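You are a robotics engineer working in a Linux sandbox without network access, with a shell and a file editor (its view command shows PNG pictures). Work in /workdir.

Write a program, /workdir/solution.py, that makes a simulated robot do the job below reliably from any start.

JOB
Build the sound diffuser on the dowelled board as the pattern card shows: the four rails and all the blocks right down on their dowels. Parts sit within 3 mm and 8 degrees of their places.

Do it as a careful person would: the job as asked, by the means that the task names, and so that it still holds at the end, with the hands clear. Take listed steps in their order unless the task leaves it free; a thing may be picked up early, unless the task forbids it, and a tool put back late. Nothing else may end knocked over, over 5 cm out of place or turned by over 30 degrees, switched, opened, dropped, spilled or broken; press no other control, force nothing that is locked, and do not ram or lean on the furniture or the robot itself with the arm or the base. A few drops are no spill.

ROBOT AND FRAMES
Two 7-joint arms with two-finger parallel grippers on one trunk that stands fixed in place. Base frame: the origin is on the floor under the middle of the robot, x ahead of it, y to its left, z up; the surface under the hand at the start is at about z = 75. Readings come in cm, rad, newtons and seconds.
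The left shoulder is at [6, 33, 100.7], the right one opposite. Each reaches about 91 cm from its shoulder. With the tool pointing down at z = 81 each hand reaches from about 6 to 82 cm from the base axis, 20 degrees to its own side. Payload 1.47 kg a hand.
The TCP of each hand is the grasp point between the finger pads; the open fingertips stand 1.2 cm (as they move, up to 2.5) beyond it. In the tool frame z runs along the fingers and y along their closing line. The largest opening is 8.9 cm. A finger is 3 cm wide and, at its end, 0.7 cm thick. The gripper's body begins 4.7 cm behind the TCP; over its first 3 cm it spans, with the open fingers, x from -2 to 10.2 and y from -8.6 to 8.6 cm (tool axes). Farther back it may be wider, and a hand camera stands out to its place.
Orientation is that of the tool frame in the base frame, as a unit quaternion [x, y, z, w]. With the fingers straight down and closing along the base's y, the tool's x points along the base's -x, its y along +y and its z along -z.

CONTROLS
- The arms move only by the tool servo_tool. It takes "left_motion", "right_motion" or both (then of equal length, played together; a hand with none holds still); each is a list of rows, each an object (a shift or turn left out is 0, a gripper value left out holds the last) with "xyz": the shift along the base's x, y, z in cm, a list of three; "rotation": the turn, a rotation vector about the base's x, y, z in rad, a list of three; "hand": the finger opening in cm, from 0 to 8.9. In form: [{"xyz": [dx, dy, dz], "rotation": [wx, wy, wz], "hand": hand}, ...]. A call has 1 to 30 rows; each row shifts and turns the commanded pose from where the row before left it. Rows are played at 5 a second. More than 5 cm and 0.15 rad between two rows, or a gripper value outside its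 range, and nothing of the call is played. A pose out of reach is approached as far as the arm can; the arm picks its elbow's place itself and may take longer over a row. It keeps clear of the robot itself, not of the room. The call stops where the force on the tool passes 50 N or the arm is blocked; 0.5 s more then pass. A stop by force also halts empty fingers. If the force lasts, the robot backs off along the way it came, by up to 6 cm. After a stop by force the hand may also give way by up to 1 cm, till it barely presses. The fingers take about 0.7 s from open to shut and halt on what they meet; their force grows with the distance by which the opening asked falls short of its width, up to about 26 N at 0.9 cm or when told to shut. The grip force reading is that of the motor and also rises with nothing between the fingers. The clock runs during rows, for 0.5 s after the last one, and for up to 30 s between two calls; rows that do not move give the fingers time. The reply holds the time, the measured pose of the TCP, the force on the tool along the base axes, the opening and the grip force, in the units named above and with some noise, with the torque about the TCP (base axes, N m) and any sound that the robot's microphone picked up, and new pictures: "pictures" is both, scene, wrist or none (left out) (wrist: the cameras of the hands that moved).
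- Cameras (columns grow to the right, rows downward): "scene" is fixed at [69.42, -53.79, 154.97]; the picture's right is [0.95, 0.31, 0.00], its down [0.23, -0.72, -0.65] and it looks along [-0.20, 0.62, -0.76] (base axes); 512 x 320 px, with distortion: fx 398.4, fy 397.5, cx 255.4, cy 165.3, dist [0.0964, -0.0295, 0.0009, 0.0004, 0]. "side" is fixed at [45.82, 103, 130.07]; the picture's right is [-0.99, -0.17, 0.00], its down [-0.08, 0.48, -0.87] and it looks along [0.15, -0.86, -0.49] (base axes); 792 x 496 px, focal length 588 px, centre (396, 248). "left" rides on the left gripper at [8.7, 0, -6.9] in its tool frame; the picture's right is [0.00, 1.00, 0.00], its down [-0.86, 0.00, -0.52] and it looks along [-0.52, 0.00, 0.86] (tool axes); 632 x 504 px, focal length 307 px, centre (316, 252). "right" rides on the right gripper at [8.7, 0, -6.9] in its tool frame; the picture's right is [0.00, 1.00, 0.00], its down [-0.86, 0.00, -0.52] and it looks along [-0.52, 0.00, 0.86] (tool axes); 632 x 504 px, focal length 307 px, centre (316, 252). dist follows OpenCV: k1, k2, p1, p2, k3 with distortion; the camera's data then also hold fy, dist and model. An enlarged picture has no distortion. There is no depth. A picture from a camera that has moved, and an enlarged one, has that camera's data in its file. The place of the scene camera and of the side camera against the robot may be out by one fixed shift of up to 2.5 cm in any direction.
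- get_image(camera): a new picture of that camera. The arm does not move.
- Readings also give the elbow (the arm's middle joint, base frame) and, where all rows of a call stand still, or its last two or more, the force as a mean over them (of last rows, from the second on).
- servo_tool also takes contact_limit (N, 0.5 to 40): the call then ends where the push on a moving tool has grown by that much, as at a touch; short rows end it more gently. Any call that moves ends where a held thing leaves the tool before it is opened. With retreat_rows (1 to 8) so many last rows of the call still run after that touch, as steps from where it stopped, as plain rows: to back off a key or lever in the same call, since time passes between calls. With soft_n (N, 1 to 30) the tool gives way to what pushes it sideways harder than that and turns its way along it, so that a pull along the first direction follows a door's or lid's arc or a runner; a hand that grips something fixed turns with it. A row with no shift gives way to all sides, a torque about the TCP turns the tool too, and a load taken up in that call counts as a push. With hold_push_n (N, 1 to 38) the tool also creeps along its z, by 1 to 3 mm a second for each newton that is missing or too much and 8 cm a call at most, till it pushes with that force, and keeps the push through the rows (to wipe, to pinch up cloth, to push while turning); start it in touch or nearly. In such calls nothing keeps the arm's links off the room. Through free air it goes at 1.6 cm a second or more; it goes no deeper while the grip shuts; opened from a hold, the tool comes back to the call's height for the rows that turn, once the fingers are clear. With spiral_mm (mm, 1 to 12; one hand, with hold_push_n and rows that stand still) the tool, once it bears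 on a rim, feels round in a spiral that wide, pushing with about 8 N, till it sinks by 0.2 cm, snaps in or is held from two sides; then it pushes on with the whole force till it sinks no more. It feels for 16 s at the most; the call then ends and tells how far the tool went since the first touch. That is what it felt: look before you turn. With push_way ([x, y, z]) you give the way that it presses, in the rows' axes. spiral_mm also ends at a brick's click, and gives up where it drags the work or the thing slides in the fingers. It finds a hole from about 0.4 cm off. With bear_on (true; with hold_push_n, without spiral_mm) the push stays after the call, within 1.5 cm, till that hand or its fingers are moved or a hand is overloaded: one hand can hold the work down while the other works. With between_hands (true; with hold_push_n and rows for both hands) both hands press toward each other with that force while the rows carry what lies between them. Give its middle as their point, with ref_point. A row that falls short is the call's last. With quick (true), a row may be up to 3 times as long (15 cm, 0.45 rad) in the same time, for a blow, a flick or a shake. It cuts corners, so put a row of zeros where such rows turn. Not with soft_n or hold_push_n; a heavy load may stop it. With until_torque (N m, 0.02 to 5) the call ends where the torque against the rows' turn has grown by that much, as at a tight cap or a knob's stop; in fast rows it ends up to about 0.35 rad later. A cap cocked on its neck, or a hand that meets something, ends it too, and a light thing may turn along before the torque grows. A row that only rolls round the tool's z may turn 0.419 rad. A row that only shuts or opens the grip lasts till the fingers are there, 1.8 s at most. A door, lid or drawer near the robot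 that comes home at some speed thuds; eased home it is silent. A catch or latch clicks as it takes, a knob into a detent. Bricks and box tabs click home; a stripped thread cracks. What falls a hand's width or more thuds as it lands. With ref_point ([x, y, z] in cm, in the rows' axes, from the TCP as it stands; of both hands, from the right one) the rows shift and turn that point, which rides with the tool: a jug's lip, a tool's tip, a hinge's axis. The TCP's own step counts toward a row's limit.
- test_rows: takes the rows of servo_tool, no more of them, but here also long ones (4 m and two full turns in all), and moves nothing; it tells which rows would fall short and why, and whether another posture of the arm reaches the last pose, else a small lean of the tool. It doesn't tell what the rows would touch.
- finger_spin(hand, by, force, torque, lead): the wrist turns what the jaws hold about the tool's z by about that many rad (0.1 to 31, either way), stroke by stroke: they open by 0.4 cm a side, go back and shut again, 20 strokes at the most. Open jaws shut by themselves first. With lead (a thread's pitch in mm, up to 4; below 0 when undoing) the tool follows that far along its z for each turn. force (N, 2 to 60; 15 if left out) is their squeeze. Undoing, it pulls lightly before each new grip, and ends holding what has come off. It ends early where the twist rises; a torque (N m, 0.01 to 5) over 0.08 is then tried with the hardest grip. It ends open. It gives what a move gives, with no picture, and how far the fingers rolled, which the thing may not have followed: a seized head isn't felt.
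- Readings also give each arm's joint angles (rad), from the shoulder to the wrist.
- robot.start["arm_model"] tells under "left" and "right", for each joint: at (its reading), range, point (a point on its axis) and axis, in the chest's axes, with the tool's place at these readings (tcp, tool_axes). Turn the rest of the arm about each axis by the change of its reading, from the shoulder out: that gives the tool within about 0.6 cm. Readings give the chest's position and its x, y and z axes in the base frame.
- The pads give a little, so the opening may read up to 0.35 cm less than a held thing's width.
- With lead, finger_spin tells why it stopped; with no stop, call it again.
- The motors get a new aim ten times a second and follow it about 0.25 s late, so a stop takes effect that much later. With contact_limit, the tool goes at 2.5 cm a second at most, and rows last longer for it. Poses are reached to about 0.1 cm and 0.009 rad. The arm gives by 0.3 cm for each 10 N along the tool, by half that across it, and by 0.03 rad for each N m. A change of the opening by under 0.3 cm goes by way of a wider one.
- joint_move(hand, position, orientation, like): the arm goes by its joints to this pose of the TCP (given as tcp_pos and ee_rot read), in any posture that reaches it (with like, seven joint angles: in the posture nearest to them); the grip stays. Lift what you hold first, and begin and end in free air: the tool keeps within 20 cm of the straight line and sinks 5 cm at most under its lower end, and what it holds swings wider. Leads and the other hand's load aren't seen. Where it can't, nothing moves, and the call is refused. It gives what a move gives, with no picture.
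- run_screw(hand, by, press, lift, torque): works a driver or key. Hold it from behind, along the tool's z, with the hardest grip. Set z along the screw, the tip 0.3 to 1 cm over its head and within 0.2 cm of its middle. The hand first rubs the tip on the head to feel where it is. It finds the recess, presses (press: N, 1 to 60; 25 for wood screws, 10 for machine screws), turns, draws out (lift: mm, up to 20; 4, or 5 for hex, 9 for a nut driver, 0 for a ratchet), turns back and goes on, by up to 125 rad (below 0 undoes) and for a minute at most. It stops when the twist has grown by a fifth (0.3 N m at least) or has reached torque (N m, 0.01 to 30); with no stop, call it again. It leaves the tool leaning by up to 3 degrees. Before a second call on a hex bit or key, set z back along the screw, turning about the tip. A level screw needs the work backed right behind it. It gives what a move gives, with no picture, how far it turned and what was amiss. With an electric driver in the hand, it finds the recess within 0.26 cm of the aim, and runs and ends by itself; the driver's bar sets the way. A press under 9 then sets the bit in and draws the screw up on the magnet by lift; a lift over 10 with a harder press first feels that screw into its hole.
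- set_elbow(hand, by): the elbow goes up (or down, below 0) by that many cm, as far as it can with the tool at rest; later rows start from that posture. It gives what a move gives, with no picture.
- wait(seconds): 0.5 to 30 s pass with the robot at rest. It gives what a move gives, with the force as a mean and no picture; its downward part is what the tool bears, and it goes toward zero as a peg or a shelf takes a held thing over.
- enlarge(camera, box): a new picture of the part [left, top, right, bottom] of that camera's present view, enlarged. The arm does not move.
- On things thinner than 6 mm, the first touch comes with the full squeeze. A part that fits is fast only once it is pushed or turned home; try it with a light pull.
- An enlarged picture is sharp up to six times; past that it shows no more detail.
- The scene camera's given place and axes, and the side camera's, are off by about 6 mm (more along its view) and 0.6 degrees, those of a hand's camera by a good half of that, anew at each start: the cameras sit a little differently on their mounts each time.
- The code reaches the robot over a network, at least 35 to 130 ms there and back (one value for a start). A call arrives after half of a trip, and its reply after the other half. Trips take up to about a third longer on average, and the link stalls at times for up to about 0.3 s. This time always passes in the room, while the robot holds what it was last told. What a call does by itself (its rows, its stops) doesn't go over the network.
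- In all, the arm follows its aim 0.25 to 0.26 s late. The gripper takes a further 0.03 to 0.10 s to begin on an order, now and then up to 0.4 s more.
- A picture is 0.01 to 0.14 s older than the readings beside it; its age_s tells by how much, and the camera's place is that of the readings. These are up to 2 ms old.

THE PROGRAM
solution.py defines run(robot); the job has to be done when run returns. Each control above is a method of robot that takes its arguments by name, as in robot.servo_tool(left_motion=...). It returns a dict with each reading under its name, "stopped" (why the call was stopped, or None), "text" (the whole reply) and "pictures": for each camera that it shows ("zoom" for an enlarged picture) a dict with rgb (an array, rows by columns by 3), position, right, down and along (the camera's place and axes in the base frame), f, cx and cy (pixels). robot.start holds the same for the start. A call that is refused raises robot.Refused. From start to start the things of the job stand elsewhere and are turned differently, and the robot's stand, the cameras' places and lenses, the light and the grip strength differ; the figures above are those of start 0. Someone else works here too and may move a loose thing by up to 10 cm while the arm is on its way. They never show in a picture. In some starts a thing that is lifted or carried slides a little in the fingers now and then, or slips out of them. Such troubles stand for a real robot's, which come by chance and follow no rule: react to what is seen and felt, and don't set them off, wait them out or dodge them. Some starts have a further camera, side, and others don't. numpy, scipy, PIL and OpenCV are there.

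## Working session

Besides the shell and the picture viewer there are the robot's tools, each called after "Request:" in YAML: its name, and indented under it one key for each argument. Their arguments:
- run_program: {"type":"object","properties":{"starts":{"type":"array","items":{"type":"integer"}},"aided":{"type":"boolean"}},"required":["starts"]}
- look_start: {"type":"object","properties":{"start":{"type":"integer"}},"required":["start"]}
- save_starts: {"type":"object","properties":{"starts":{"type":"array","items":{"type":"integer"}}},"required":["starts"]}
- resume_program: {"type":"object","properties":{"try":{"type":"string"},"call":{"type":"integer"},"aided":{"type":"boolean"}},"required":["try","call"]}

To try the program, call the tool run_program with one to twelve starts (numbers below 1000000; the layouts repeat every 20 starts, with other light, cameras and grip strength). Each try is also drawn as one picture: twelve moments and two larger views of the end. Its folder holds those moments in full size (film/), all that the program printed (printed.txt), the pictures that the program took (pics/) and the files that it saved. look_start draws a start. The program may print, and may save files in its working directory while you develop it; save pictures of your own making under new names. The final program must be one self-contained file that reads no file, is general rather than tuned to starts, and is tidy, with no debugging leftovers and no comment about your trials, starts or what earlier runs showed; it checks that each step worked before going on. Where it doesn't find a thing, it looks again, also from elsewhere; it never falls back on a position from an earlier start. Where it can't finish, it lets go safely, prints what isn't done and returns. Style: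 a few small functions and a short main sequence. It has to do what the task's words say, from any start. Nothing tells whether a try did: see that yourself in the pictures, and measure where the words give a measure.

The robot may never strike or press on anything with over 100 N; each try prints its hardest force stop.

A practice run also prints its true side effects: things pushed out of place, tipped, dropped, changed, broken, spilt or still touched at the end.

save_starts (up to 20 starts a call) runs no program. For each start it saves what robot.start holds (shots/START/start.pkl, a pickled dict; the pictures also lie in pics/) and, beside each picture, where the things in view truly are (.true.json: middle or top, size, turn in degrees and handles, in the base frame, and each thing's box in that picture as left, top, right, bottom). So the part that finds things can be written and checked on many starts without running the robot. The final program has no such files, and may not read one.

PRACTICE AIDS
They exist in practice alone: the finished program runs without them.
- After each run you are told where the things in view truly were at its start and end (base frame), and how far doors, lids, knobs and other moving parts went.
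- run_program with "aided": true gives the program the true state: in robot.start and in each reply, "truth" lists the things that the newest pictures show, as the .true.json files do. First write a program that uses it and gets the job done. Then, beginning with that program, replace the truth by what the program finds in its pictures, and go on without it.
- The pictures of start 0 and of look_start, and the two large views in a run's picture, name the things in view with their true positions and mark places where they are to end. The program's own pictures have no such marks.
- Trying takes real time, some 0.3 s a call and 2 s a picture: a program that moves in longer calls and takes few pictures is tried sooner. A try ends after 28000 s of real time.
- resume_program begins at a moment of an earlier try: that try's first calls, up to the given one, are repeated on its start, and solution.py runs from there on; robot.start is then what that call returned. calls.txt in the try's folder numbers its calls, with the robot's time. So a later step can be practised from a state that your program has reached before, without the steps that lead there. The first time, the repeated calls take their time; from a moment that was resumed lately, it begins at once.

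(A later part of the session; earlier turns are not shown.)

```bash
cd /workdir && head -c 29000 src/d_job.py
```

```text
# ---------------------------------------------------------------- planning

IN_HAND = np.array([0.5, 0.15, 0.5, 0.01, 0.12, 0.01])


def standing(kind, x=0.0, y=0.0, yaw=0.0):
    return Part(kind, frame((x, y, TABLE + SIZES[kind][2] / 2), yaw))


def width_for(kind):
    """The opening at which the fingers pass a part."""
    return SIZES[kind][1] + (0.8 if kind == "rail" else 1.2)


def turns(kind):
    """The turns after which a part looks the same."""
    return [frame(yaw=yaw) for yaw in range(0, 360, 180 if kind == "rail" else 90)]


def grips(kind, leans=(0,)):
    """Hand poses in a part's frame, the better ones first."""
    depths, shifts = ((0.7, -0.1), (0, -2, 2, -4)) if kind == "rail" else ((2.2, 0.9), (0,))
    return [frame((shift, 0, SIZES[kind][2] / 2 - depth), 0, lean) @ frame((0, 0, 1.2))
            for lean, depth, shift in itertools.product(leans, depths, shifts)]


def in_the_way(pose, kind, things, margin):
    """The things that the gripper would touch when it comes down to that pose, to hold such a part."""
    boxes = gripper_boxes(pose, width_for(kind)) + gripper_boxes(pose, SIZES[kind][1])[1:7:5]
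    points = np.vstack([box.underside() for box in boxes])
    return {thing for thing in things for box in thing.boxes() if box.distance(points).min() < margin}


class Job:
    """What is known of the table, and the steps of the job."""

    def __init__(self, robot):
        self.builder, self.helper = Hand(robot, "left"), Hand(robot, "right")
        self.board, self.card, self.room, self.loose = None, None, None, []

    def things(self, but=None):
        return [thing for thing in (self.board, self.card, *self.loose) if thing and thing is not but]

    def open_slots(self, kind):
        return [slot for slot in self.board.slots if slot.kind == kind and not slot.filled]

    def missing(self, kind):
        in_hand = [hand.load for hand in (self.builder, self.helper) if hand.load]
        return len(self.open_slots(kind)) - sum(part.kind == kind for part in self.loose + in_hand)

    def above(self, pose, load=None, grip=None):
        """The pose raised till the fingers, and the load in that grip, are above everything."""
        tops = [box.corners()[:, 2].max() for thing in self.things() for box in thing.boxes()]
        lowest = Part(load.kind, pose @ inverse(grip)).corners()[:, 2].min() if load else pose[2, 3] - 3
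        return raised(pose, max(max([TABLE + SIZES["brown"][2], *tops]) + 1.5 - lowest, 0))

    # ---- going places

    def travel(self, hand, target, opening=None):
        """Takes the hand over everything to a pose above the target, with the other hand out of the way."""
        other = self.helper if hand is self.builder else self.builder
        if not other.parked:
            self.park(other)
        self.fly(hand, target, opening)

    def fly(self, hand, target, opening=None):
        hand.parked = False
        clear = self.above(hand.aim, hand.load, hand.grip)
        if clear[2, 3] > hand.aim[2, 3] + 0.5:
            hand.go(clear)
        hand.swing(self.above(target, hand.load, hand.grip), opening=opening)

    def park(self, hand):
        self.fly(hand, frame((28, 50 * hand.sign, 108), 90 * hand.sign))
        hand.parked = True

    def view_from(self, hand, x, y, z, yaw, pitch=0):
        pose = frame((x, y, z), yaw, pitch)
        while hand.stretch(pose) > ARM_LENGTH:
            pose[:2, 3] += unit(hand.shoulder[:2] - pose[:2, 3])
        while not hand.reaches(pose):
            pose = pose @ frame(yaw=-5 * hand.sign * np.sign(hand.wrist_for(pose)))
        self.travel(hand, pose, None if hand.load else OPEN)
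        return hand.look()

    # ---- finding things

    def find_board(self):
        board = self.board or Board(frame((0, 0, TABLE + BOARD_SIZE[2] / 2)))
        yaw, (x, y) = heading(board.pose), board.centre[:2] if self.board else (48, 19)
        for dx, dy in (0, 0), (8, -12), (-8, 12), (8, 12), (-8, -12), (0, -30):
            view = self.view_from(self.builder, x + dx - 6, y + dy, 106, 180, 16)
            area = (x + dx - 20, x + dx + 20, y + dy - 25, y + dy + 25)
            for _, board.pose in search(board, [view], area, np.arange(yaw - 45, yaw + 45, 3), 3):
                if fit(board, [view], self.loose) > 0.55:
                    self.board = board
                    return view
        raise Trouble("the board was not found")

    def find_pattern(self):
        x, y = self.board.centre[:2]
        for dx, dy, *rest in (11, 6, 103, 180, 31), (9, 10, 106, 90), (1, 0, 106, 10), (14, -6, 105, 180, 31):
            reading = read_card(self.view_from(self.builder, x + dx, y + dy, *rest), self.board)
            if reading:
                self.board.lay_out(reading[0])
                self.card = reading[1]
                return
        raise Trouble("the card could not be read")

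    def calibrate(self, hand, views, moves):
        if fit_mount(hand, self.board, views, self.loose, moves) < 0.55:
            raise Trouble("the pictures of the board do not agree")

    def scan(self, hand, shift=0):
        """Pictures of the table on the hand's own side of the board."""
        x, y = self.board.centre[:2]
        return [self.view_from(hand, x + dx + shift, y + hand.sign * (dy + shift), 108, hand.sign * yaw)
                for dx, dy, yaw in ((-6, 42, 270), (6, 24, 270), (6, 32, 90), (-6, 18, 90))]

    def survey(self):
        """Finds the board, the pattern and the parts, and measures how the cameras sit on the hands."""
        views = [self.find_board()]
        self.builder, self.helper = sorted((self.builder, self.helper), key=lambda hand: hand.stretch(self.board.pose))
        x, y = self.board.centre[:2]
        views += [self.view_from(self.builder, x + dx, y + dy, z, yaw)
                  for dx, dy, z, yaw in ((0, -2, 101, 90), (0, 5, 96, 180), (5, 1, 103, 270))]
        self.calibrate(self.builder, [view for view in views if view.camera is self.builder], ON_TABLE)
        self.find_pattern()
        views += self.scan(self.builder)
        far_side = self.scan(self.helper)
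        self.calibrate(self.helper, far_side, ON_TABLE[:0])
        self.take_stock(views + far_side)
        self.room = Delaunay([corner[:2] for thing in (self.board, *self.loose) for corner in thing.corners()])

    def take_stock(self, views):
        """Forgets the loose parts that are not where they were, and searches for the missing ones."""
        self.loose = [part for part in self.loose if self.still_there(part, views)]
        x, y = self.board.centre[:2]
        found = []
        for kind in filter(self.missing, SIZES):
            yaws = range(-90, 90, 3) if kind == "rail" else range(-45, 45, 6)
            for _, pose in search(standing(kind), views, (x - 28, x + 36, y - 58, y + 58), yaws, 10):
                part = Part(kind, pose)
                found.append((fit(part, views, self.things()), part))
        for quality, part in sorted(found, key=lambda one: -one[0]):
            apart = all(thing.distance(part.underside() + (0, 0, 1)).min() > 0 for thing in self.things())
            if quality > 0.5 and self.missing(part.kind) and apart and has_its_colour(part, views, self.things()):
                self.loose.append(part)

    def still_there(self, part, views):
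        """Refits a part that the pictures show well; False where they show its place without it."""
        others, twin = self.things(but=part), Part(part.kind, part.pose)
        if match(twin, views, others)[1] < 30:
            return True
        quality = fit(twin, views, others)
        if quality > 0.55:
            part.pose = twin.pose
        return quality > 0.35

    def look_around(self, spot):
        hand = min((self.builder, self.helper), key=lambda hand: np.linalg.norm(spot[:2] - hand.shoulder[:2]))
        self.take_stock([self.view_from(hand, spot[0] + dx, spot[1] + dy, 108, yaw, pitch)
                         for dx, dy, yaw, pitch in ((0, -4, 90, 0), (-6, 0, 180, 16), (0, 4, 270, 0))])

    # ---- choosing grips and places

    def holds(self, hand, part, grip):
        """The hand's ways to take the part in such a grip: what is in the way, and its pose in the part."""
        for turn in turns(part.kind):
            pose = part.pose @ turn @ grip
            if hand.reaches(pose) and hand.reaches(self.above(pose, part, turn @ grip)):
                yield in_the_way(pose, part.kind, self.things(but=part), 0.25), turn @ grip

    def seats(self, part, grip):
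        """The builder's ways to seat the part, best with the camera over the board: what is in the way, slot, turn."""
        ways = []
        for slot, turn in itertools.product(self.open_slots(part.kind), turns(part.kind)):
            pose = self.board.pose @ slot.pose @ turn @ grip
            if self.builder.reaches(pose) and self.builder.reaches(self.above(pose, part, grip)):
                outward = pose[:3, 0] @ (pose[:3, 3] - self.board.centre)
                ways.append((-outward, in_the_way(pose, part.kind, self.things(but=part), 0.15), slot, turn))
        return [way[1:] for way in sorted(ways, key=lambda way: (len(way[1]), way[0]))]

    def easiest(self, plans):
        """The first of the plans with the fewest things in its way, all of them loose."""
        return min((plan for plan in plans if plan[0] <= set(self.loose)), key=lambda plan: len(plan[0]), default=None)

    def free_spot(self, hand, part, grip):
        """A roomy place among the parts, in reach of this hand and of the builder."""
        x, y = self.board.centre[:2]
        spots = np.array(list(itertools.product(np.arange(x - 20, x + 9, 1.5), np.arange(y - 45, y + 45, 1.5), [TABLE + 1])))
        spots = spots[self.room.find_simplex(spots[:, :2]) >= 0]
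        room = np.min([thing.distance(spots) for thing in self.things(but=part)], 0)
        order = np.argsort(0.03 * np.linalg.norm(spots - self.board.centre, axis=1) - np.minimum(room, 9))
        for spot, turn in itertools.product(spots[order], (0, 45, -45)):
            placed = standing(part.kind, *spot[:2], heading(part.pose) + turn)
            pose = placed.pose @ grip
            if (np.linalg.norm(spot[:2] - part.centre[:2]) > 5 and hand.reaches(pose)
                    and hand.reaches(self.above(pose, part, grip))
                    and self.builder.stretch(self.above(placed.pose @ grips(part.kind)[-1], part, grips(part.kind)[-1])) < ARM_LENGTH - 2
                    and min(thing.distance(placed.underside() + (0, 0, 1)).min() for thing in self.things(but=part)) > 1
                    and not in_the_way(pose, part.kind, self.things(but=part), 0.5)):
                return placed
        raise Trouble("there is no room to set a part down")

    # ---- handling

    def pick(self, hand, part, grip):
        """Checks the part from above, grips it and lifts it clear."""
        self.travel(hand, raised(part.pose @ grip, 9), OPEN)
        view = hand.look()
        found = fit(part, [view], self.things(), spans=(0.9, 0.9, 0.12)) > 0.45
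        if not found or not all([self.still_there(other, [view]) for other in self.loose if other is not part]):
            raise Trouble("a part is not where it was", part.centre)
        pose = part.pose @ grip
        if in_the_way(pose, part.kind, self.things(but=part), 0.1):
            raise Trouble("something is in the way of the fingers", part.centre)
        hand.go(raised(pose, 4.5), opening=width_for(part.kind), contact_limit=6)
        hand.go(pose, contact_limit=6)
        hand.set_fingers(0)
        if abs(hand.opening - SIZES[part.kind][1]) > 0.4:
            raise Trouble("the fingers missed the part", part.centre)
        self.loose.remove(part)
        hand.load, hand.grip = part, self.as_gripped(part, hand)
        hand.go(self.above(hand.aim, part, hand.grip))

    @staticmethod
    def as_gripped(part, hand):
        """The hand's pose in the part, once the pads have centred and squared it."""
        local = inverse(hand.pose) @ part.pose
        side = local[:3, abs(local[1, :3]).argmax()]
        square = twist(np.r_[0, 0, 0, np.cross(side * np.sign(side[1]), (0, 1, 0))])
        local[:3, :3], local[1, 3] = square[:3, :3] @ local[:3, :3], 0
        return inverse(local)

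    def see_load(self, hand, view):
        """Measures how the load lies in the fingers."""
        part, axes = hand.load, hand.grip[:3, :3].T
        moves = np.block([[axes, np.zeros((3, 3))], [np.cross(hand.grip[:3, 3], axes), axes]])
        sweep(part, [view], self.things(), moves[::2], IN_HAND[::2] * 2)
        quality = refine(part, [view], self.things(), moves, IN_HAND)
        hand.grip = inverse(part.pose) @ hand.pose
        return quality

    def release(self, hand):
        part, hand.load = hand.load, None
        hand.set_fingers(width_for(part.kind))
        hand.go(self.above(raised(hand.aim, 6)))

    def set_down(self, hand, placed):
        """Stands the load on the table."""
        part = hand.load
        self.travel(hand, placed.pose @ hand.grip)
        self.see_load(hand, hand.look())
        pose = placed.pose @ hand.grip
        hand.go(raised(pose, 1), contact_limit=6)
        hand.move(raised(pose, -0.6), step=0.2, contact_limit=4)
        part.pose = standing(part.kind, *part.centre[:2], heading(part.pose)).pose
        self.loose.append(part)
        self.release(hand)

    def move_aside(self, part, tried=()):
        """Moves the part, or first what is in the way of that, to a free spot near the board."""
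        plan = self.easiest((blockers, hand, hold) for grip in grips(part.kind, (0, 20, 35, 50))
                            for hand in (self.builder, self.helper) for blockers, hold in self.holds(hand, part, grip)
                            if not blockers & set(tried))
        if not plan:
            raise Trouble(f"no hand gets at a {part.kind} part", part.centre)
        blockers, hand, grip = plan
        if blockers:
            return self.move_aside(max(blockers, key=lambda other: other.centre[2]), (*tried, part))
        self.pick(hand, part, grip)
        self.set_down(hand, self.free_spot(hand, part, hand.grip))

    def way_in(self, slot):
        """How far above its seat a part first comes among its neighbours, and a shift that keeps it off them."""
        foot = self.board.part_in(slot).underside()
        near = [part for part in self.board.boxes()[1:] if part.distance(foot).min() < 1]
        shifts = apply(self.board.pose, list(itertools.product((0, -0.12, 0.12), (0, -0.12, 0.12), [0])))
        shifts -= self.board.centre
        cost = [sum(np.exp(-part.distance(foot + shift).min() / 0.1) for part in near) + 0.1 * np.linalg.norm(shift)
                for shift in shifts]
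        return max([DOWEL_HEIGHT] + [2 * part.half[2] for part in near]), shifts[np.argmin(cost)]

    def line_up(self, slot, turn):
        """Measures the board and the load, and gives the hand's pose at the seat."""
        hand = self.builder
        view = hand.look()
        if fit(self.board, [view], [*self.loose, hand.load], spans=(0.6, 0.6, 0.04)) < 0.4:
            raise Trouble("the board is not where it was")
        if self.see_load(hand, view) < 0.3:
            raise Trouble("the part is not seen in the fingers")
        return self.board.pose @ slot.pose @ turn @ hand.grip

    def lower(self, pose, entry, aside):
        """Lowers the load gently, keeping its foot in line, and tells whether it came right down."""
        hand = self.builder
        foot = apply(inverse(hand.grip), (0, 0, -hand.load.half[2]))
        hand.go(raised(frame(aside) @ pose, entry + 0.7))
        for height, shift in (max(entry - 0.5, 2.2), aside), (2.2, aside), (2.0, 0 * aside):
            target = raised(frame(shift) @ pose, height)
            target[:2, 3] += (pose - hand.pose)[:2, :3] @ foot
            if hand.move(target, step=0.35, contact_limit=4):
                return False
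        hand.press()
        return hand.pose[2, 3] < pose[2, 3] + 0.25

    def seat(self, slot, turn):
        """Puts the load onto its dowels, and lets go once it is right down."""
        hand = self.builder
        self.travel(hand, self.board.pose @ slot.pose @ turn @ hand.grip)
        pose = self.line_up(slot, turn)
        entry, aside = self.way_in(slot)
        hand.go(raised(pose, entry + 1.3), contact_limit=6)
        for nudge in (0, 0), (0, 0), (0.15, 0), (-0.15, 0), (0, 0.15), (0, -0.15):
            pose = frame((*nudge, 0)) @ self.line_up(slot, turn)
            if self.lower(pose, entry, aside):
                slot.filled = True
                return self.release(hand)
            hand.move(raised(hand.aim, pose[2, 3] + entry + 1.3 - hand.aim[2, 3]), step=1)
        raise Trouble(f"a {slot.kind} part does not go onto its dowels")

    def advance(self, kind):
        """Seats one part of that kind, or makes one ready for that."""
        hand = self.builder
        parts = sorted((part for part in self.loose if part.kind == kind), key=lambda part: -hand.stretch(part.pose))
        if not parts:
            raise Trouble(f"a {kind} part was not found")
        plans = []
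        for grip in grips(kind):
            for there, *_ in self.seats(parts[0], grip)[:1]:
                plans += [(there | here, part, hold) for part in parts for here, hold in self.holds(hand, part, grip)]
        plan = self.easiest(plans)
        if not plan or plan[0]:
            return self.move_aside(max(plan[0], key=lambda other: other.centre[2]) if plan else parts[0])
        self.pick(hand, *plan[1:])
        self.seat(*self.seats(hand.load, hand.grip)[0][1:])

    def recover(self, spot=None):
        """Gets the hands empty and clear, and looks again."""
        for hand in self.builder, self.helper:
            if hand.load:
                self.set_down(hand, self.free_spot(hand, hand.load, hand.grip))
            elif not hand.parked:
                hand.set_fingers(max(hand.opening, min(hand.opening + 1.4, 5.5)))
                hand.move(self.above(hand.aim))
        if spot is None:
            self.find_board()
        else:
            self.look_around(spot)
        if any(map(self.missing, SIZES)):
            self.take_stock(self.scan(self.builder, 3) + self.scan(self.helper, 3))

    def build(self):
        troubles = 0
        for kind in SIZES:
            while self.open_slots(kind):
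                try:
                    self.advance(kind)
                except Trouble as trouble:
                    print(trouble.args[0])
                    troubles += 1
                    if troubles > 6:
                        raise
                    self.recover(*trouble.args[1:])


def run(robot):
    job = Job(robot)
    try:
        job.survey()
        job.build()
    except Trouble as trouble:
        print("Not done:", trouble.args[0])
    for hand in job.builder, job.helper:
        job.park(hand)
```

```bash
cd /workdir && cat dev/common.py dev/mo.py dev/ed.py dev/brief.sh dev/ld.py; ls runs | tr '\n' ' '; python3 dev/mo.py 0.8 3 0 013_start0:393,395,397,485,487,489
```

```text
import sys,pickle,glob,time,json
import numpy as np,cv2
np.set_printoptions(suppress=True,linewidth=200,precision=3)
for f in sorted(glob.glob('/workdir/src/*.py')): exec(compile(open(f).read(),f,'exec'))
class Cam:
    def __init__(s): s.mount=np.eye(4);s.tint=np.zeros(3)
def toolpose(r,h):
    T=frame(r[h+'_tcp_pos']);T[:3,:3]=Rotation.from_quat(r[h+'_ee_rot']).as_matrix();return T@np.diag([-1,1,-1,1])
def load(run):
    L=pickle.load(open(run+'/log.pkl','rb'));C={'left':Cam(),'right':Cam()};V=[]
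    for tag,cam,box,p,r,truth in L:
        if cam not in C: continue
        v=View(p,C[cam],toolpose(r,cam),r[cam+'_opening']);v.tag=tag;v.name=cam;v.truth=truth;v.rgb=p['rgb'];V.append(v)
    return C,V
def truth_of(s):
    T={}
    for f in glob.glob(f'/workdir/shots/{s%20}/pics/*.true.json'):
        for t in json.load(open(f))['things']: T[(t['name'],tuple(t['centre']))]=t
    return list(T.values())
def draw(v,bodies,others=(),scale=1,gamma=.7):
    im=(255*(np.clip(v.image,0,255)/255)**gamma).astype('u1')
    if scale!=1: im=cv2.resize(im,None,fx=scale,fy=scale,interpolation=cv2.INTER_CUBIC)
    for b in bodies:
        P,T=b.contour(v)
        s=v.sees(P,[x for o in {b,*others,*bodies} for x in o.boxes()])
        for q in v.project(P[s]): cv2.circle(im,tuple(np.round(((q+.5)*scale-.5)*16).astype(int)),12,(0,255,0),-1,cv2.LINE_AA,4)
    return im
def save(ims,cols,name='pics/a.png'):
    ims=list(ims)
    while len(ims)%cols: ims.append(ims[0]*0)
    cv2.imwrite('/workdir/'+name,np.vstack([np.hstack(ims[i:i+cols]) for i in range(0,len(ims),cols)])[...,::-1])
def mstr(M): return f"{M[:3,3].round(3)} {np.degrees(Rotation.from_matrix(M[:3,:3]).as_rotvec()).round(2)}"
def views(run):
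    """recorded views of a run: dict n -> View with .job-like state"""
    out={}
    F=[f for f in glob.glob(f'/workdir/runs/{run}/pics/*.png') if not f.split('/')[-1].startswith('000')]
    F.sort(key=lambda f:int(f.split('/')[-1].split('_')[0]))
    for d,f in zip(pickle.load(open(f'/workdir/runs/{run}/views.pkl','rb')),F):
        out[d['n']]=(d,f)
    return out
def getview(rec):
    d,f=rec
    g=d['given'];c=Cam();c.mount=d['mount']
    rgb=cv2.imread(f)[...,::-1]
    v=View(dict(position=g[:3,3],right=g[:3,0],down=g[:3,1],along=g[:3,2],f=306.9,cx=316,cy=252,rgb=rgb),c,d['pose'],d['opening'])
    v.d=d;v.rgb=rgb;v.board=None;v.hand=d['pose']
    if d['board']:
        v.board=Board(d['board'][0]);k=[x[0] for x in d['board'][1][4:]];v.board.lay_out([k[i:i+4] for i in range(0,16,4)])
        for s,x in zip(v.board.slots,d['board'][1]): s.filled=x[1]
    v.loose=[Part(*x) for x in d['loose']]
    v.load=d['load'] and Part(d['load'][0],d['pose']@inverse(d['load'][1]))
    v.things=[x for x in [v.board,*v.loose,v.load] if x]
    return v
exec(open('/workdir/dev/common.py').read())
ims=[];C={}
sc=float(sys.argv[1]);cols=int(sys.argv[2]);over=sys.argv[3]=='1'
for a in sys.argv[4:]:
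    run,ns=a.split(':')
    R=views(run)
    for n in ns.split(','):
        v=getview(R[int(n)]);im=draw(v,v.things if over else [],scale=1)
        im=cv2.resize(im,None,fx=sc,fy=sc,interpolation=cv2.INTER_AREA if sc<1 else cv2.INTER_CUBIC)
        cv2.putText(im,run[4:]+':'+n,(5,16),0,.55,(255,255,0),2);ims.append(im)
save(ims,cols)
def sub(f,old,new,count=1):
    p='/workdir/'+f;s=open(p).read()
    assert s.count(old)>=1,('not found',f,old[:70])
    assert count!=1 or s.count(old)==1,('many',f,old[:70])
    open(p,'w').write(s.replace(old,new))
def between(f,a,b,new):
    p='/workdir/'+f;s=open(p).read()
    i=s.index(a);j=s.index(b,i+1) if b else len(s)
    open(p,'w').write(s[:i]+new+s[j:])
grep -v "  move \|look left\|look right\|STOP stopped in row .*touch$\|> release\|> lower\|> take_stock\|> calibrate\|> find_pattern" runs/$1/log.txt | sed 's/  */ /g; s/ r=[0-9]*//' | cut -c1-${2:-150}
exec(open('/workdir/dev/common.py').read())
ims=[]
for a in sys.argv[1:]:
    run,ns=a.split(':');R=views(run)
    for n in ns.split(','):
        v=getview(R[int(n)]);S=2.0
        im=cv2.resize((255*(v.rgb/255)**.7).astype('u1'),None,fx=S,fy=S,interpolation=cv2.INTER_CUBIC)
        P,T=v.load.contour(v); s=v.sees(P,v.load.boxes())
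        for q in v.project(P[s]): cv2.circle(im,tuple(np.round(((q+.5)*S-.5)*16).astype(int)),20,(255,0,0),-1,cv2.LINE_AA,4)
        im=im[:,int(230*S):int(400*S)].copy(); cv2.putText(im,run[9:]+':'+n,(5,20),0,.7,(255,255,0),2);ims.append(im)
save(ims,len(ims))
002_start0 003_start0 003_start6 004_start0 005_start0 005_start10 005_start13 005_start15 005_start19 005_start2 005_start3 005_start5 006_start0 006_start13 007_start0 008_start0 009_start0 009_start13 009_start2 009_start3 010_start0 011_start0 012_start0 013_start0 013_start1 013_start13 013_start2 013_start3 013_start4 013_start5 013_start7 014_start2 015_start0 
```

View /workdir/pics/a.png

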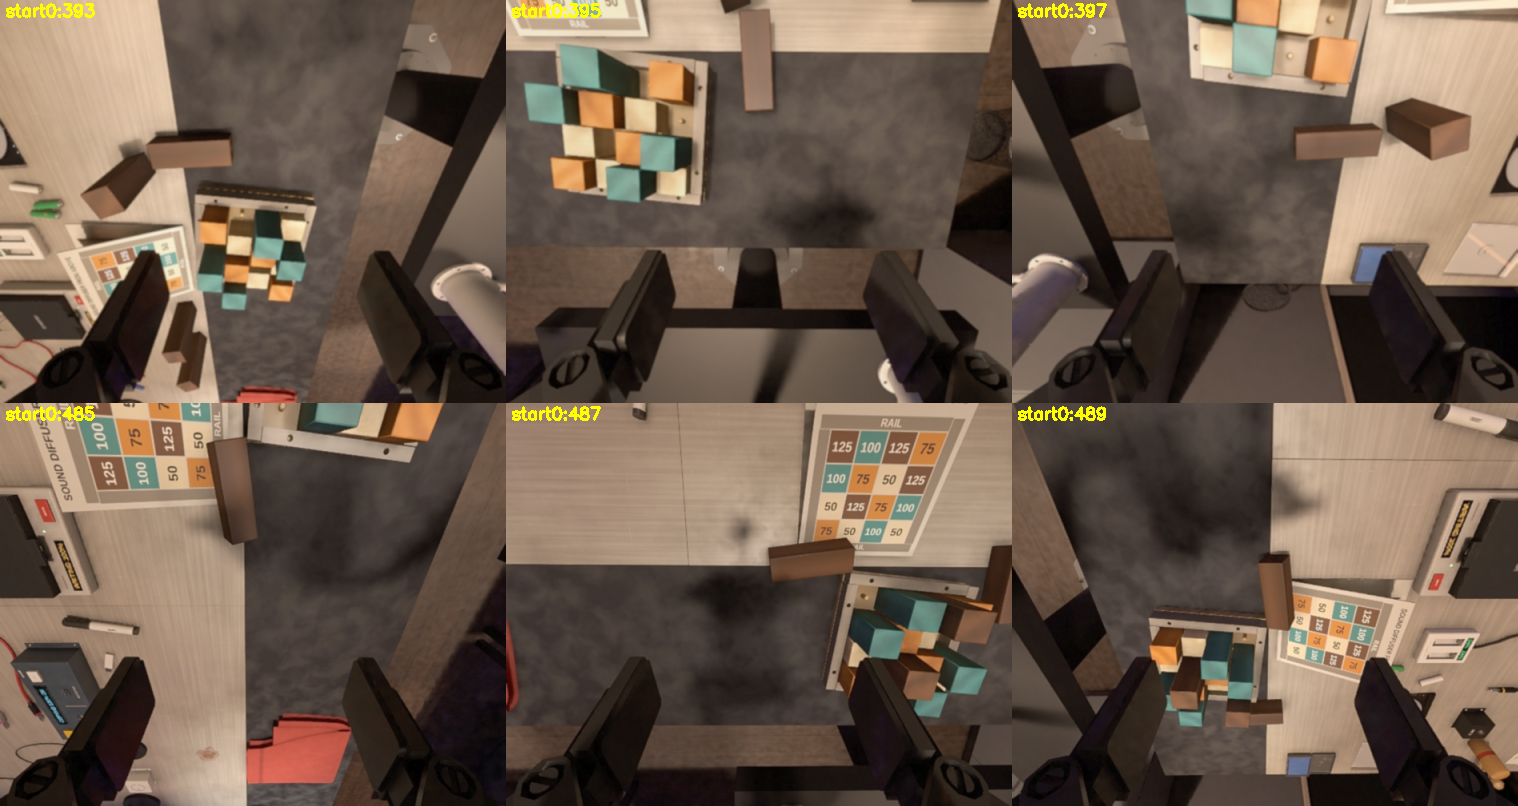

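```bash
cd /workdir && python3 dev/mo.py 0.8 3 0 013_start1:144,146,148,378,380,382 013_start4:320,322,324; for s in 0 1 4 7 13; do echo == $s; grep -B4 "TROUBLE" runs/013_start$s/log.txt | grep -v "look " | sed 's/  */ /g; s/ r=[0-9]*//' | cut -c1-170 | head -40; done
```

```text
== 0
[369 t=792] move r [ 65.5 -22.57 91. ] [96.5 0. 0. ] err [ 0.07 -0.07 0. ] [-0.33 0.14 0.34] F [-0.7 0.5 -0.3] [ 0. -0.02 -0.02] o 5.34 q7 91 93 st 55 6
[370 t=794] move r [ 65.5 -22.57 86.5 ] [96.5 0. 0. ] err [ 0.01 0.02 -0.06] [-0.33 0.14 0.34] F [-0.4 0. -0.5] [ 0.01 -0.01 -0.03] o 5.34 q7 91 93 st 54 6
[372 t=797] move r [ 65.51 -22.56 100.47] [96.5 0. 0. ] err [ 0.03 -0.04 0.18] [-0.33 0.14 0.34] F [ 0.3 -0.2 0.3] [ 0.01 -0.04 -0.01] o 4.18 q7 92 93 st 58 
[372 t=797] > set_down right brown@[55.29 -1.46 81.25] [6.8 0. 0. ] 
[373 t=799] !!! TROUBLE a brown part slipped out of the fingers [55.28 -1.39 95.29]
--
[384 t=820] fit brown 0.95 [54.82 -0.76 81.25] [6.6 0. 0. ] moved [-0.18 -0.16 0. ] [0. 0. 0.]
[385 t=822] move l [54.82 -0.76 91. ] [6.6 0. 0. ] err [-0.06 0.03 -0.11] [-0.09 -0.46 0.29] F [-0.3 0.4 0.4] [-0.01 -0.01 -0.03] o 5.34 q7 -151 -139 st 54 6
[386 t=825] move l [54.82 -0.76 86.5 ] [6.6 0. 0. ] err [ 0.02 -0.01 0. ] [-0.09 -0.46 0.29] F [-0.5 -0.4 0.8] [-0.01 -0.02 0. ] o 5.34 q7 -152 -139 st 53 6
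[388 t=828] STOP stopped in row 5 (left hand): the held thing left the tool; the commanded pose is now the measured one
[388 t=828] !!! TROUBLE a brown part slipped out of the fingers [54.84 -0.83 95.28]
--
[477 t=1024] fit brown 0.96 [71.78 41.81 81.25] [11.3 0. 0. ] moved [0.04 0. 0. ] [0.9 0. 0. ]
[478 t=1026] move l [71.38 41.73 90.93] [-168.7 20. 0. ] err [-0.09 0.05 -0.18] [-0.36 0.06 -0.1 ] F [-0.1 0.2 -0.3] [ 0.01 -0.02 -0.01] o 5.27 q7 -3 4 st 52 6
[479 t=1029] move l [71.38 41.73 86.43] [-168.7 20. 0. ] err [-0.1 0. -0.06] [-0.36 0.06 -0.1 ] F [ 0.4 -0.1 -0.1] [ 0. -0.03 0.02] o 5.27 q7 -3 4 st 51 6
[481 t=1032] STOP stopped in row 5 (left hand): the held thing left the tool; the commanded pose is now the measured one
[481 t=1032] !!! TROUBLE a brown part slipped out of the fingers [71.81 41.77 96.99]
--
[505 t=1076] move r [ 52.77 -3.06 108. ] [-90. 0. 0.] err [ 0.03 -0.05 0.16] [0.24 0.08 0.16] F [-0.1 0. 0.4] [ 0.01 -0.03 0.02] o 8.88 q7 -65 -57 st 58 
[506 t=1076] > take_stock [8] 
[506 t=1076] < take_stock [0, 0, 0, 0, 2]
[506 t=1076] !!! TROUBLE a brown part was not found
--
[527 t=1126] move r [ 52.8 -3. 108. ] [-90. 0. 0.] err [-0.1 -0.02 -0.1 ] [0.24 0.08 0.08] F [ 0.4 0.4 -0.2] [ 0. -0.04 -0.03] o 8.88 q7 -65 -57 st 58 
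[528 t=1126] > take_stock [8] 
[528 t=1126] < take_stock [0, 0, 0, 0, 2]
[528 t=1126] !!! TROUBLE a brown part was not found
--
[549 t=1174] move r [ 52.82 -2.99 108. ] [-90. 0. 0.] err [-0. -0.02 0.04] [ 0.41 0.08 -0. ] F [ 0.2 -0.2 0.5] [ 0.03 -0.04 -0.02] o 8.88 q7 -65 -57 st 58 
[550 t=1174] > take_stock [8] 
[550 t=1174] < take_stock [0, 0, 0, 0, 2]
[550 t=1174] !!! TROUBLE a brown part was not found
--
[571 t=1221] move r [ 52.79 -3.01 108. ] [-90. 0. 0.] err [-0. 0.01 -0.01] [0.32 0.16 0.08] F [ 0.1 0. -0.5] [0.01 0.01 0.01] o 8.88 q7 -65 -57 st 58 
[572 t=1221] > take_stock [8] 
[572 t=1221] < take_stock [0, 0, 0, 0, 2]
[572 t=1221] !!! TROUBLE a brown part was not found
== 1
[135 t=293] fit cream 0.75 [38.62 60.15 77.5 ] [-14.1 0. 0. ] moved [-0.38 0.04 0. ] [-1.2 0. 0. ]
[136 t=298] move l [38.62 60.15 83.5 ] [-14.1 0. 0. ] err [-0.01 0.04 0.03] [-0.01 -0.11 -0.11] F [ 0.2 -0.2 0.7] [ 0. -0.02 0. ] o 5.37 q7 125 126 st 36 6
[137 t=301] move l [38.62 60.15 79. ] [-14.1 0. 0. ] err [-0.04 0.04 0.07] [-0.03 -0.23 -0.11] F [ 0.1 0.5 -0.3] [0. 0.02 0.01] o 5.37 q7 123 126 st 35 6
[139 t=304] STOP stopped in row 5 (left hand): the held thing left the tool; the commanded pose is now the measured one
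[139 t=304] !!! TROUBLE a cream part slipped out of the fingers [38.7 60.02 92.17]
--
[180 t=389] move l [51.75 20.37 82.89] [-99. 2. 0.5] err [ 0.01 0.06 -0.03] [-0.33 0.06 -0.32] F [-0.4 0.6 -0.1] [ 0. -0.02 -0.02] o 4.12 q7 69 96 st 40 4
[181 t=393] < lower True high -0.08 entry 1.7 off [-0.05 -0.1 ] turn [-0.6 0.2 -0.3] aside [0. 0.]
[181 t=393] > release left 
[183 t=396] move l [51.71 20.3 92.7 ] [-99.3 1.3 0.4] err [-0.07 0.09 -0.2 ] [-0.16 0.01 0.09] F [-0.7 0.5 0.5] [-0.04 0.01 0.02] o 5.35 q7 74 96 st 43 
[183 t=396] !!! TROUBLE a cream part was not found
--
[203 t=433] move r [ 47.01 1.82 108. ] [-90. 0. 0.] err [-0.09 0. 0.01] [ 0. 0. -0.] F [ 0.1 -0.1 0.3] [ 0. 0. -0.01] o 8.88 q7 -55 -50 st 56 
[204 t=433] > take_stock [8] 
[204 t=433] < take_stock orange[45.1 51.8] brown[63.3 47.7] brown[73.8 51. ] brown[ 65.4 -11.5] orange[ 48.6 -13.6] orange[46.1 62.5] teal[56.7 -3.8] orange[45.9 -2.9] te
[204 t=433] !!! TROUBLE a cream part was not found
--
[370 t=798] fit brown 0.45 [ 65.38 -11.61 81.25] [8.8 0. 0. ] moved [-0.02 -0.08 0. ] [2.8 0. 0. ]
[371 t=801] move r [ 55.48 -11.54 88.5 ] [92.1 0. 0. ] err [ 0.02 0.02 -0.01] [ 0. 0. -0.32] F [ 0.4 -0.9 -0.2] [-0.01 0.02 0.01] o 5.29 q7 103 111 st 48 6
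[372 t=804] move r [ 55.48 -11.54 84. ] [92.1 0. 0. ] err [ 0.06 -0.01 0.03] [ 0. 0. -0.32] F [ 0.8 0. -0.3] [ 0. 0.02 -0.02] o 5.29 q7 101 111 st 47 6
[374 t=807] STOP stopped in row 5 (right hand): the held thing left the tool; the commanded pose is now the measured one
[374 t=807] !!! TROUBLE a teal part slipped out of the fingers [ 55.5 -11.51 94.72]
--
[399 t=855] move r [ 46.99 1.75 108. ] [-90. 0. 0.] err [-0.04 -0.01 -0.11] [ 0.24 -0.24 -0.16] F [-0.2 -0.4 -0.2] [0.02 0.01 0.02] o 8.88 q7 -55 -50 st 56 
[400 t=855] > take_stock [8] 
[400 t=855] < take_stock brown[63.3 47.6] brown[73.9 51. ] brown[ 65.8 -11.3] brown[68.4 3.5][0, 0, 0, 1, 0]
[400 t=855] !!! TROUBLE a teal part was not found
--
[421 t=902] move r [ 47.03 1.86 108. ] [-90. 0. 0.] err [-0.03 0.03 -0.03] [ 0.32 -0.16 -0.32] F [-0.6 0.6 0.1] [0.02 0.01 0.01] o 8.88 q7 -54 -50 st 56 
[422 t=902] > take_stock [8] 
[422 t=902] < take_stock brown[63.3 47.7] brown[73.8 51. ] brown[ 65.8 -11.3] brown[68.4 3.5][0, 0, 0, 1, 0]
[422 t=902] !!! TROUBLE a teal part was not found
--
[443 t=948] move r [ 47.04 1.84 108. ] [-90. 0. 0.] err [-0.14 0.02 -0.03] [ 0.24 -0.08 -0.16] F [-0.7 -0.3 -0.5] [-0.02 0. -0.01] o 8.88 q7 -54 -50 st 56 
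[444 t=948] > take_stock [8] 
[444 t=948] < take_stock brown[63.3 47.7] brown[73.9 51. ] brown[ 65.8 -11.3] brown[68.4 3.5][0, 0, 0, 1, 0]
[444 t=948] !!! TROUBLE a teal part was not found
== 4
[51 t=135] move l [49.71 32.75 78.1 ] [173.8 0. 0. ] err [-0.07 0.05 -0.09] [ 0.13 0.22 -0.09] F [ 0.2 -1. -0.5] [0.03 0.02 0.03] o 2.36 q7 -11 -6 st 36 6
[53 t=137] move l [49.67 32.78 92.43] [173.8 0. 0. ] err [ 0.21 0.01 -0.27] [0.13 0.22 0.03] F [-0.9 -0.3 0.6] [-0.01 -0.03 0. ] o 1.41 q7 -5 -6 st 40 
[53 t=137] > seat slot rail [9.5 0.8] [0. 0. 0.] [180. 0. 0.] 
[54 t=139] STOP stopped in row 3 (left hand): the held thing left the tool; the commanded pose is now the measured one
[54 t=139] !!! TROUBLE a rail part slipped out of the fingers [50.64 31.66 90.42]
--
[312 t=676] fit teal 0.90 [54.76 51.1 80. ] [24.9 0. 0. ] moved [0.05 0.06 0. ] [-1.5 0. 0. ]
[313 t=679] move l [54.76 51.1 88.5 ] [114.9 0. 0. ] err [-0.17 -0.03 0.01] [ 0.04 -0.57 0.21] F [-0.1 -0.8 0. ] [ 0.02 0.01 -0.02] o 5.36 q7 -81 -85 st 46 6
[314 t=682] move l [54.76 51.1 84. ] [114.9 0. 0. ] err [-0.21 -0.14 0.05] [ 0.04 -0.57 0.21] F [0. 0. 0.2] [-0.01 0.01 -0.01] o 5.36 q7 -79 -85 st 45 6
[316 t=685] !!! TROUBLE a teal part slipped out of the fingers [54.63 51.14 94.41]
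--
[368 t=788] move l [51.92 23.94 88.1 ] [91. 1. -0.6] err [ 0.07 -0.1 0.03] [-0.15 -0.53 -0.02] F [ 0.1 0.4 -1. ] [ 0.05 0.03 -0.02] o 4.16 q7 -115 -78 st 41 4
[369 t=791] < lower True high -0.19 entry 7.5 off [-0.03 0.06] turn [ 0. -0. -0.] aside [0.12 0. ]
[369 t=791] > release left 
[371 t=794] move l [51.99 23.99 92.38] [91. 1. -0.6] err [-0.01 -0.19 -0.02] [ 0. -0.16 0. ] F [ 0.2 0.8 -0.2] [-0.01 0.01 0.01] o 5.34 q7 -113 -78 st 42 
[371 t=794] !!! TROUBLE a teal part was not found
--
[391 t=834] move r [ 47.1 -3.78 108. ] [-90. 0. 0.] err [ 0.12 0.33 -0.03] [-0.08 -0.24 -0.08] F [ 0.4 -0.3 0.3] [-0.01 -0.01 -0.01] o 8.84 q7 -56 -55 st 53 
[392 t=834] > take_stock [8] 
[392 t=834] < take_stock brown[ 60.7 -18.1] brown[65.5 51.1] brown[66. -4.9] brown[71.6 40.8][0, 0, 0, 1, 0]
[392 t=834] !!! TROUBLE a teal part was not found
--
[413 t=883] move r [ 47.1 -3.78 108. ] [-90. 0. 0.] err [-0.37 -0.15 0.21] [ 0. -0.16 -0.16] F [ 0.2 -0.5 0. ] [ 0.02 0.03 -0.01] o 8.84 q7 -56 -55 st 53 
[414 t=883] > take_stock [8] 
[414 t=883] < take_stock brown[ 60.7 -18.1] brown[65.5 51.1] brown[66. -4.8] brown[71.6 40.8][0, 0, 0, 1, 0]
[414 t=883] !!! TROUBLE a teal part was not found
--
[435 t=932] move r [ 47.13 -3.77 108. ] [-90. 0. 0.] err [0.03 0.19 0.11] [-0.08 -0.08 -0.08] F [-0.3 -0.4 -0.1] [0.01 0.02 0. ] o 8.84 q7 -57 -55 st 53 
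[436 t=932] > take_stock [8] 
[436 t=932] < take_stock brown[ 60.7 -18.1] brown[65.5 51.1] brown[66. -4.9] brown[71.6 40.8][0, 0, 0, 1, 0]
[436 t=932] !!! TROUBLE a teal part was not found
--
[457 t=980] move r [ 47.12 -3.75 108. ] [-90. 0. 0.] err [-0.3 -0.11 0.21] [ 0. -0.16 -0.16] F [-0.4 -0.2 -0.1] [-0.01 -0.01 -0.01] o 8.84 q7 -56 -55 st 53 
[458 t=980] > take_stock [8] 
[458 t=980] < take_stock brown[ 60.7 -18.1] brown[65.5 51.1] brown[66. -4.9] brown[71.6 40.8][0, 0, 0, 1, 0]
[458 t=980] !!! TROUBLE a teal part was not found
== 7
[104 t=210] move l [54.73 8.08 82.11] [88.8 5.4 0.6] err [-0.01 -0.04 0.03] [ 1.86 -0.18 0.4 ] F [-0.9 0.3 -0.3] [-0.01 -0.01 0.01] o 1.62 q7 -71 -64 st 47 4
[105 t=211] move l [54.61 8.08 81.91] [88.8 5.4 0.6] err [-0.04 -0. 0.06] [ 1.7 -0.18 0.41] F [-0.4 -0.6 0.3] [-0.01 0. -0.01] o 1.62 q7 -72 -64 st 47 4
[106 t=215] < lower False high 0.75 entry 2.6 off [-0.03 -0.01] turn [ 1.3 -0.7 0.3] aside [ 0.12 -0. ]
[107 t=216] move l [54.54 8.1 83.81] [89. 4.1 -0.1] err [-0.21 0.13 -0.54] [0.24 0.57 0.06] F [0.9 0.4 0.2] [-0.03 -0.03 -0.01] o 1.62 q7 -71 -64 st 47 
[107 t=216] !!! TROUBLE a rail part does not go onto its dowels
--
[110 t=220] load 0.57 in hand [ 3.75 -0.05 -1.11] [ 0. -5.9 -0.7] was [ 3.8 -0.06 -1.46] [ 0.1 -5.4 -0.6]
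[111 t=227] STOP stopped in row 5 (left hand): touch
[111 t=227] move l [25.58 23.87 78.79] [44.2 5.9 0.7] err [-0.06 0.28 0.08] [ 0.66 -0.24 -0.18] F [-0.4 -0.7 0.4] [-0.05 0. -0.01] o 1.62 q7 -112 -111 st 16 6
[111 t=227] !!! TROUBLE the hand met something on its way [25.52 24.15 78.87]
== 13
[31 t=86] fit rail 1.00 [45.47 -6.13 76.3 ] [9.3 0. 0. ] moved [ 0.03 -0.01 0. ] [0.1 0. 0. ]
[32 t=91] move l [45.47 -6.13 82.6 ] [9.3 0. 0. ] err [-0.08 0.01 0.1 ] [-0.03 0.34 0.15] F [0.3 0.1 0. ] [-0.01 0. -0.02] o 2.36 q7 -121 -126 st 48 6
[33 t=93] move l [45.47 -6.13 78.1 ] [9.3 0. 0. ] err [-0.03 0.06 0.03] [-0.03 0.34 0.15] F [-0.1 -0.1 -0.6] [-0.01 -0.04 -0.01] o 2.36 q7 -120 -126 st 48 6
[35 t=96] !!! TROUBLE a rail part slipped out of the fingers [45.47 -6.13 90.3 ]
--
[179 t=396] fit board 0.89 [52.1 9.29 75.9 ] [1. 0. 0.] moved [-0.01 -0.02 0. ] [0. 0. 0.]
[179 t=396] load 0.51 in hand [-0.05 0.02 -1.12] [-90.2 0.4 2.3] was [-0.03 0. -1.43] [-90. -0. -0.4]
[180 t=401] STOP stopped in row 4 (left hand): touch
[180 t=401] move l [54.28 7.07 83.42] [-88.8 2.3 -0.3] err [0.03 0.01 0.59] [-0.55 -0.14 0.28] F [ 0.3 -0.2 0.7] [-0.04 0.02 -0.01] o 4.14 q7 119 119 st 48 6
[180 t=401] !!! TROUBLE the hand met something on its way [54.31 7.08 84.01]
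--
[183 t=405] load 0.53 in hand [ 0.04 -0.03 -1.03] [-89.9 -0.1 -0.9] was [-0.05 0.02 -1.12] [-90.2 0.4 2.3]
[184 t=411] STOP stopped in row 4 (left hand): touch
[184 t=411] move l [ 33.65 -17.7 79.53] [-133.8 -0.9 0.1] err [-0. -0.06 1.1 ] [ 0.34 -0.57 -0.06] F [-0.4 0.5 0.3] [0.03 0.06 0.05] o 4.13 q7 112 108 st 50 6
[184 t=411] !!! TROUBLE the hand met something on its way [ 33.65 -17.76 80.63]
```

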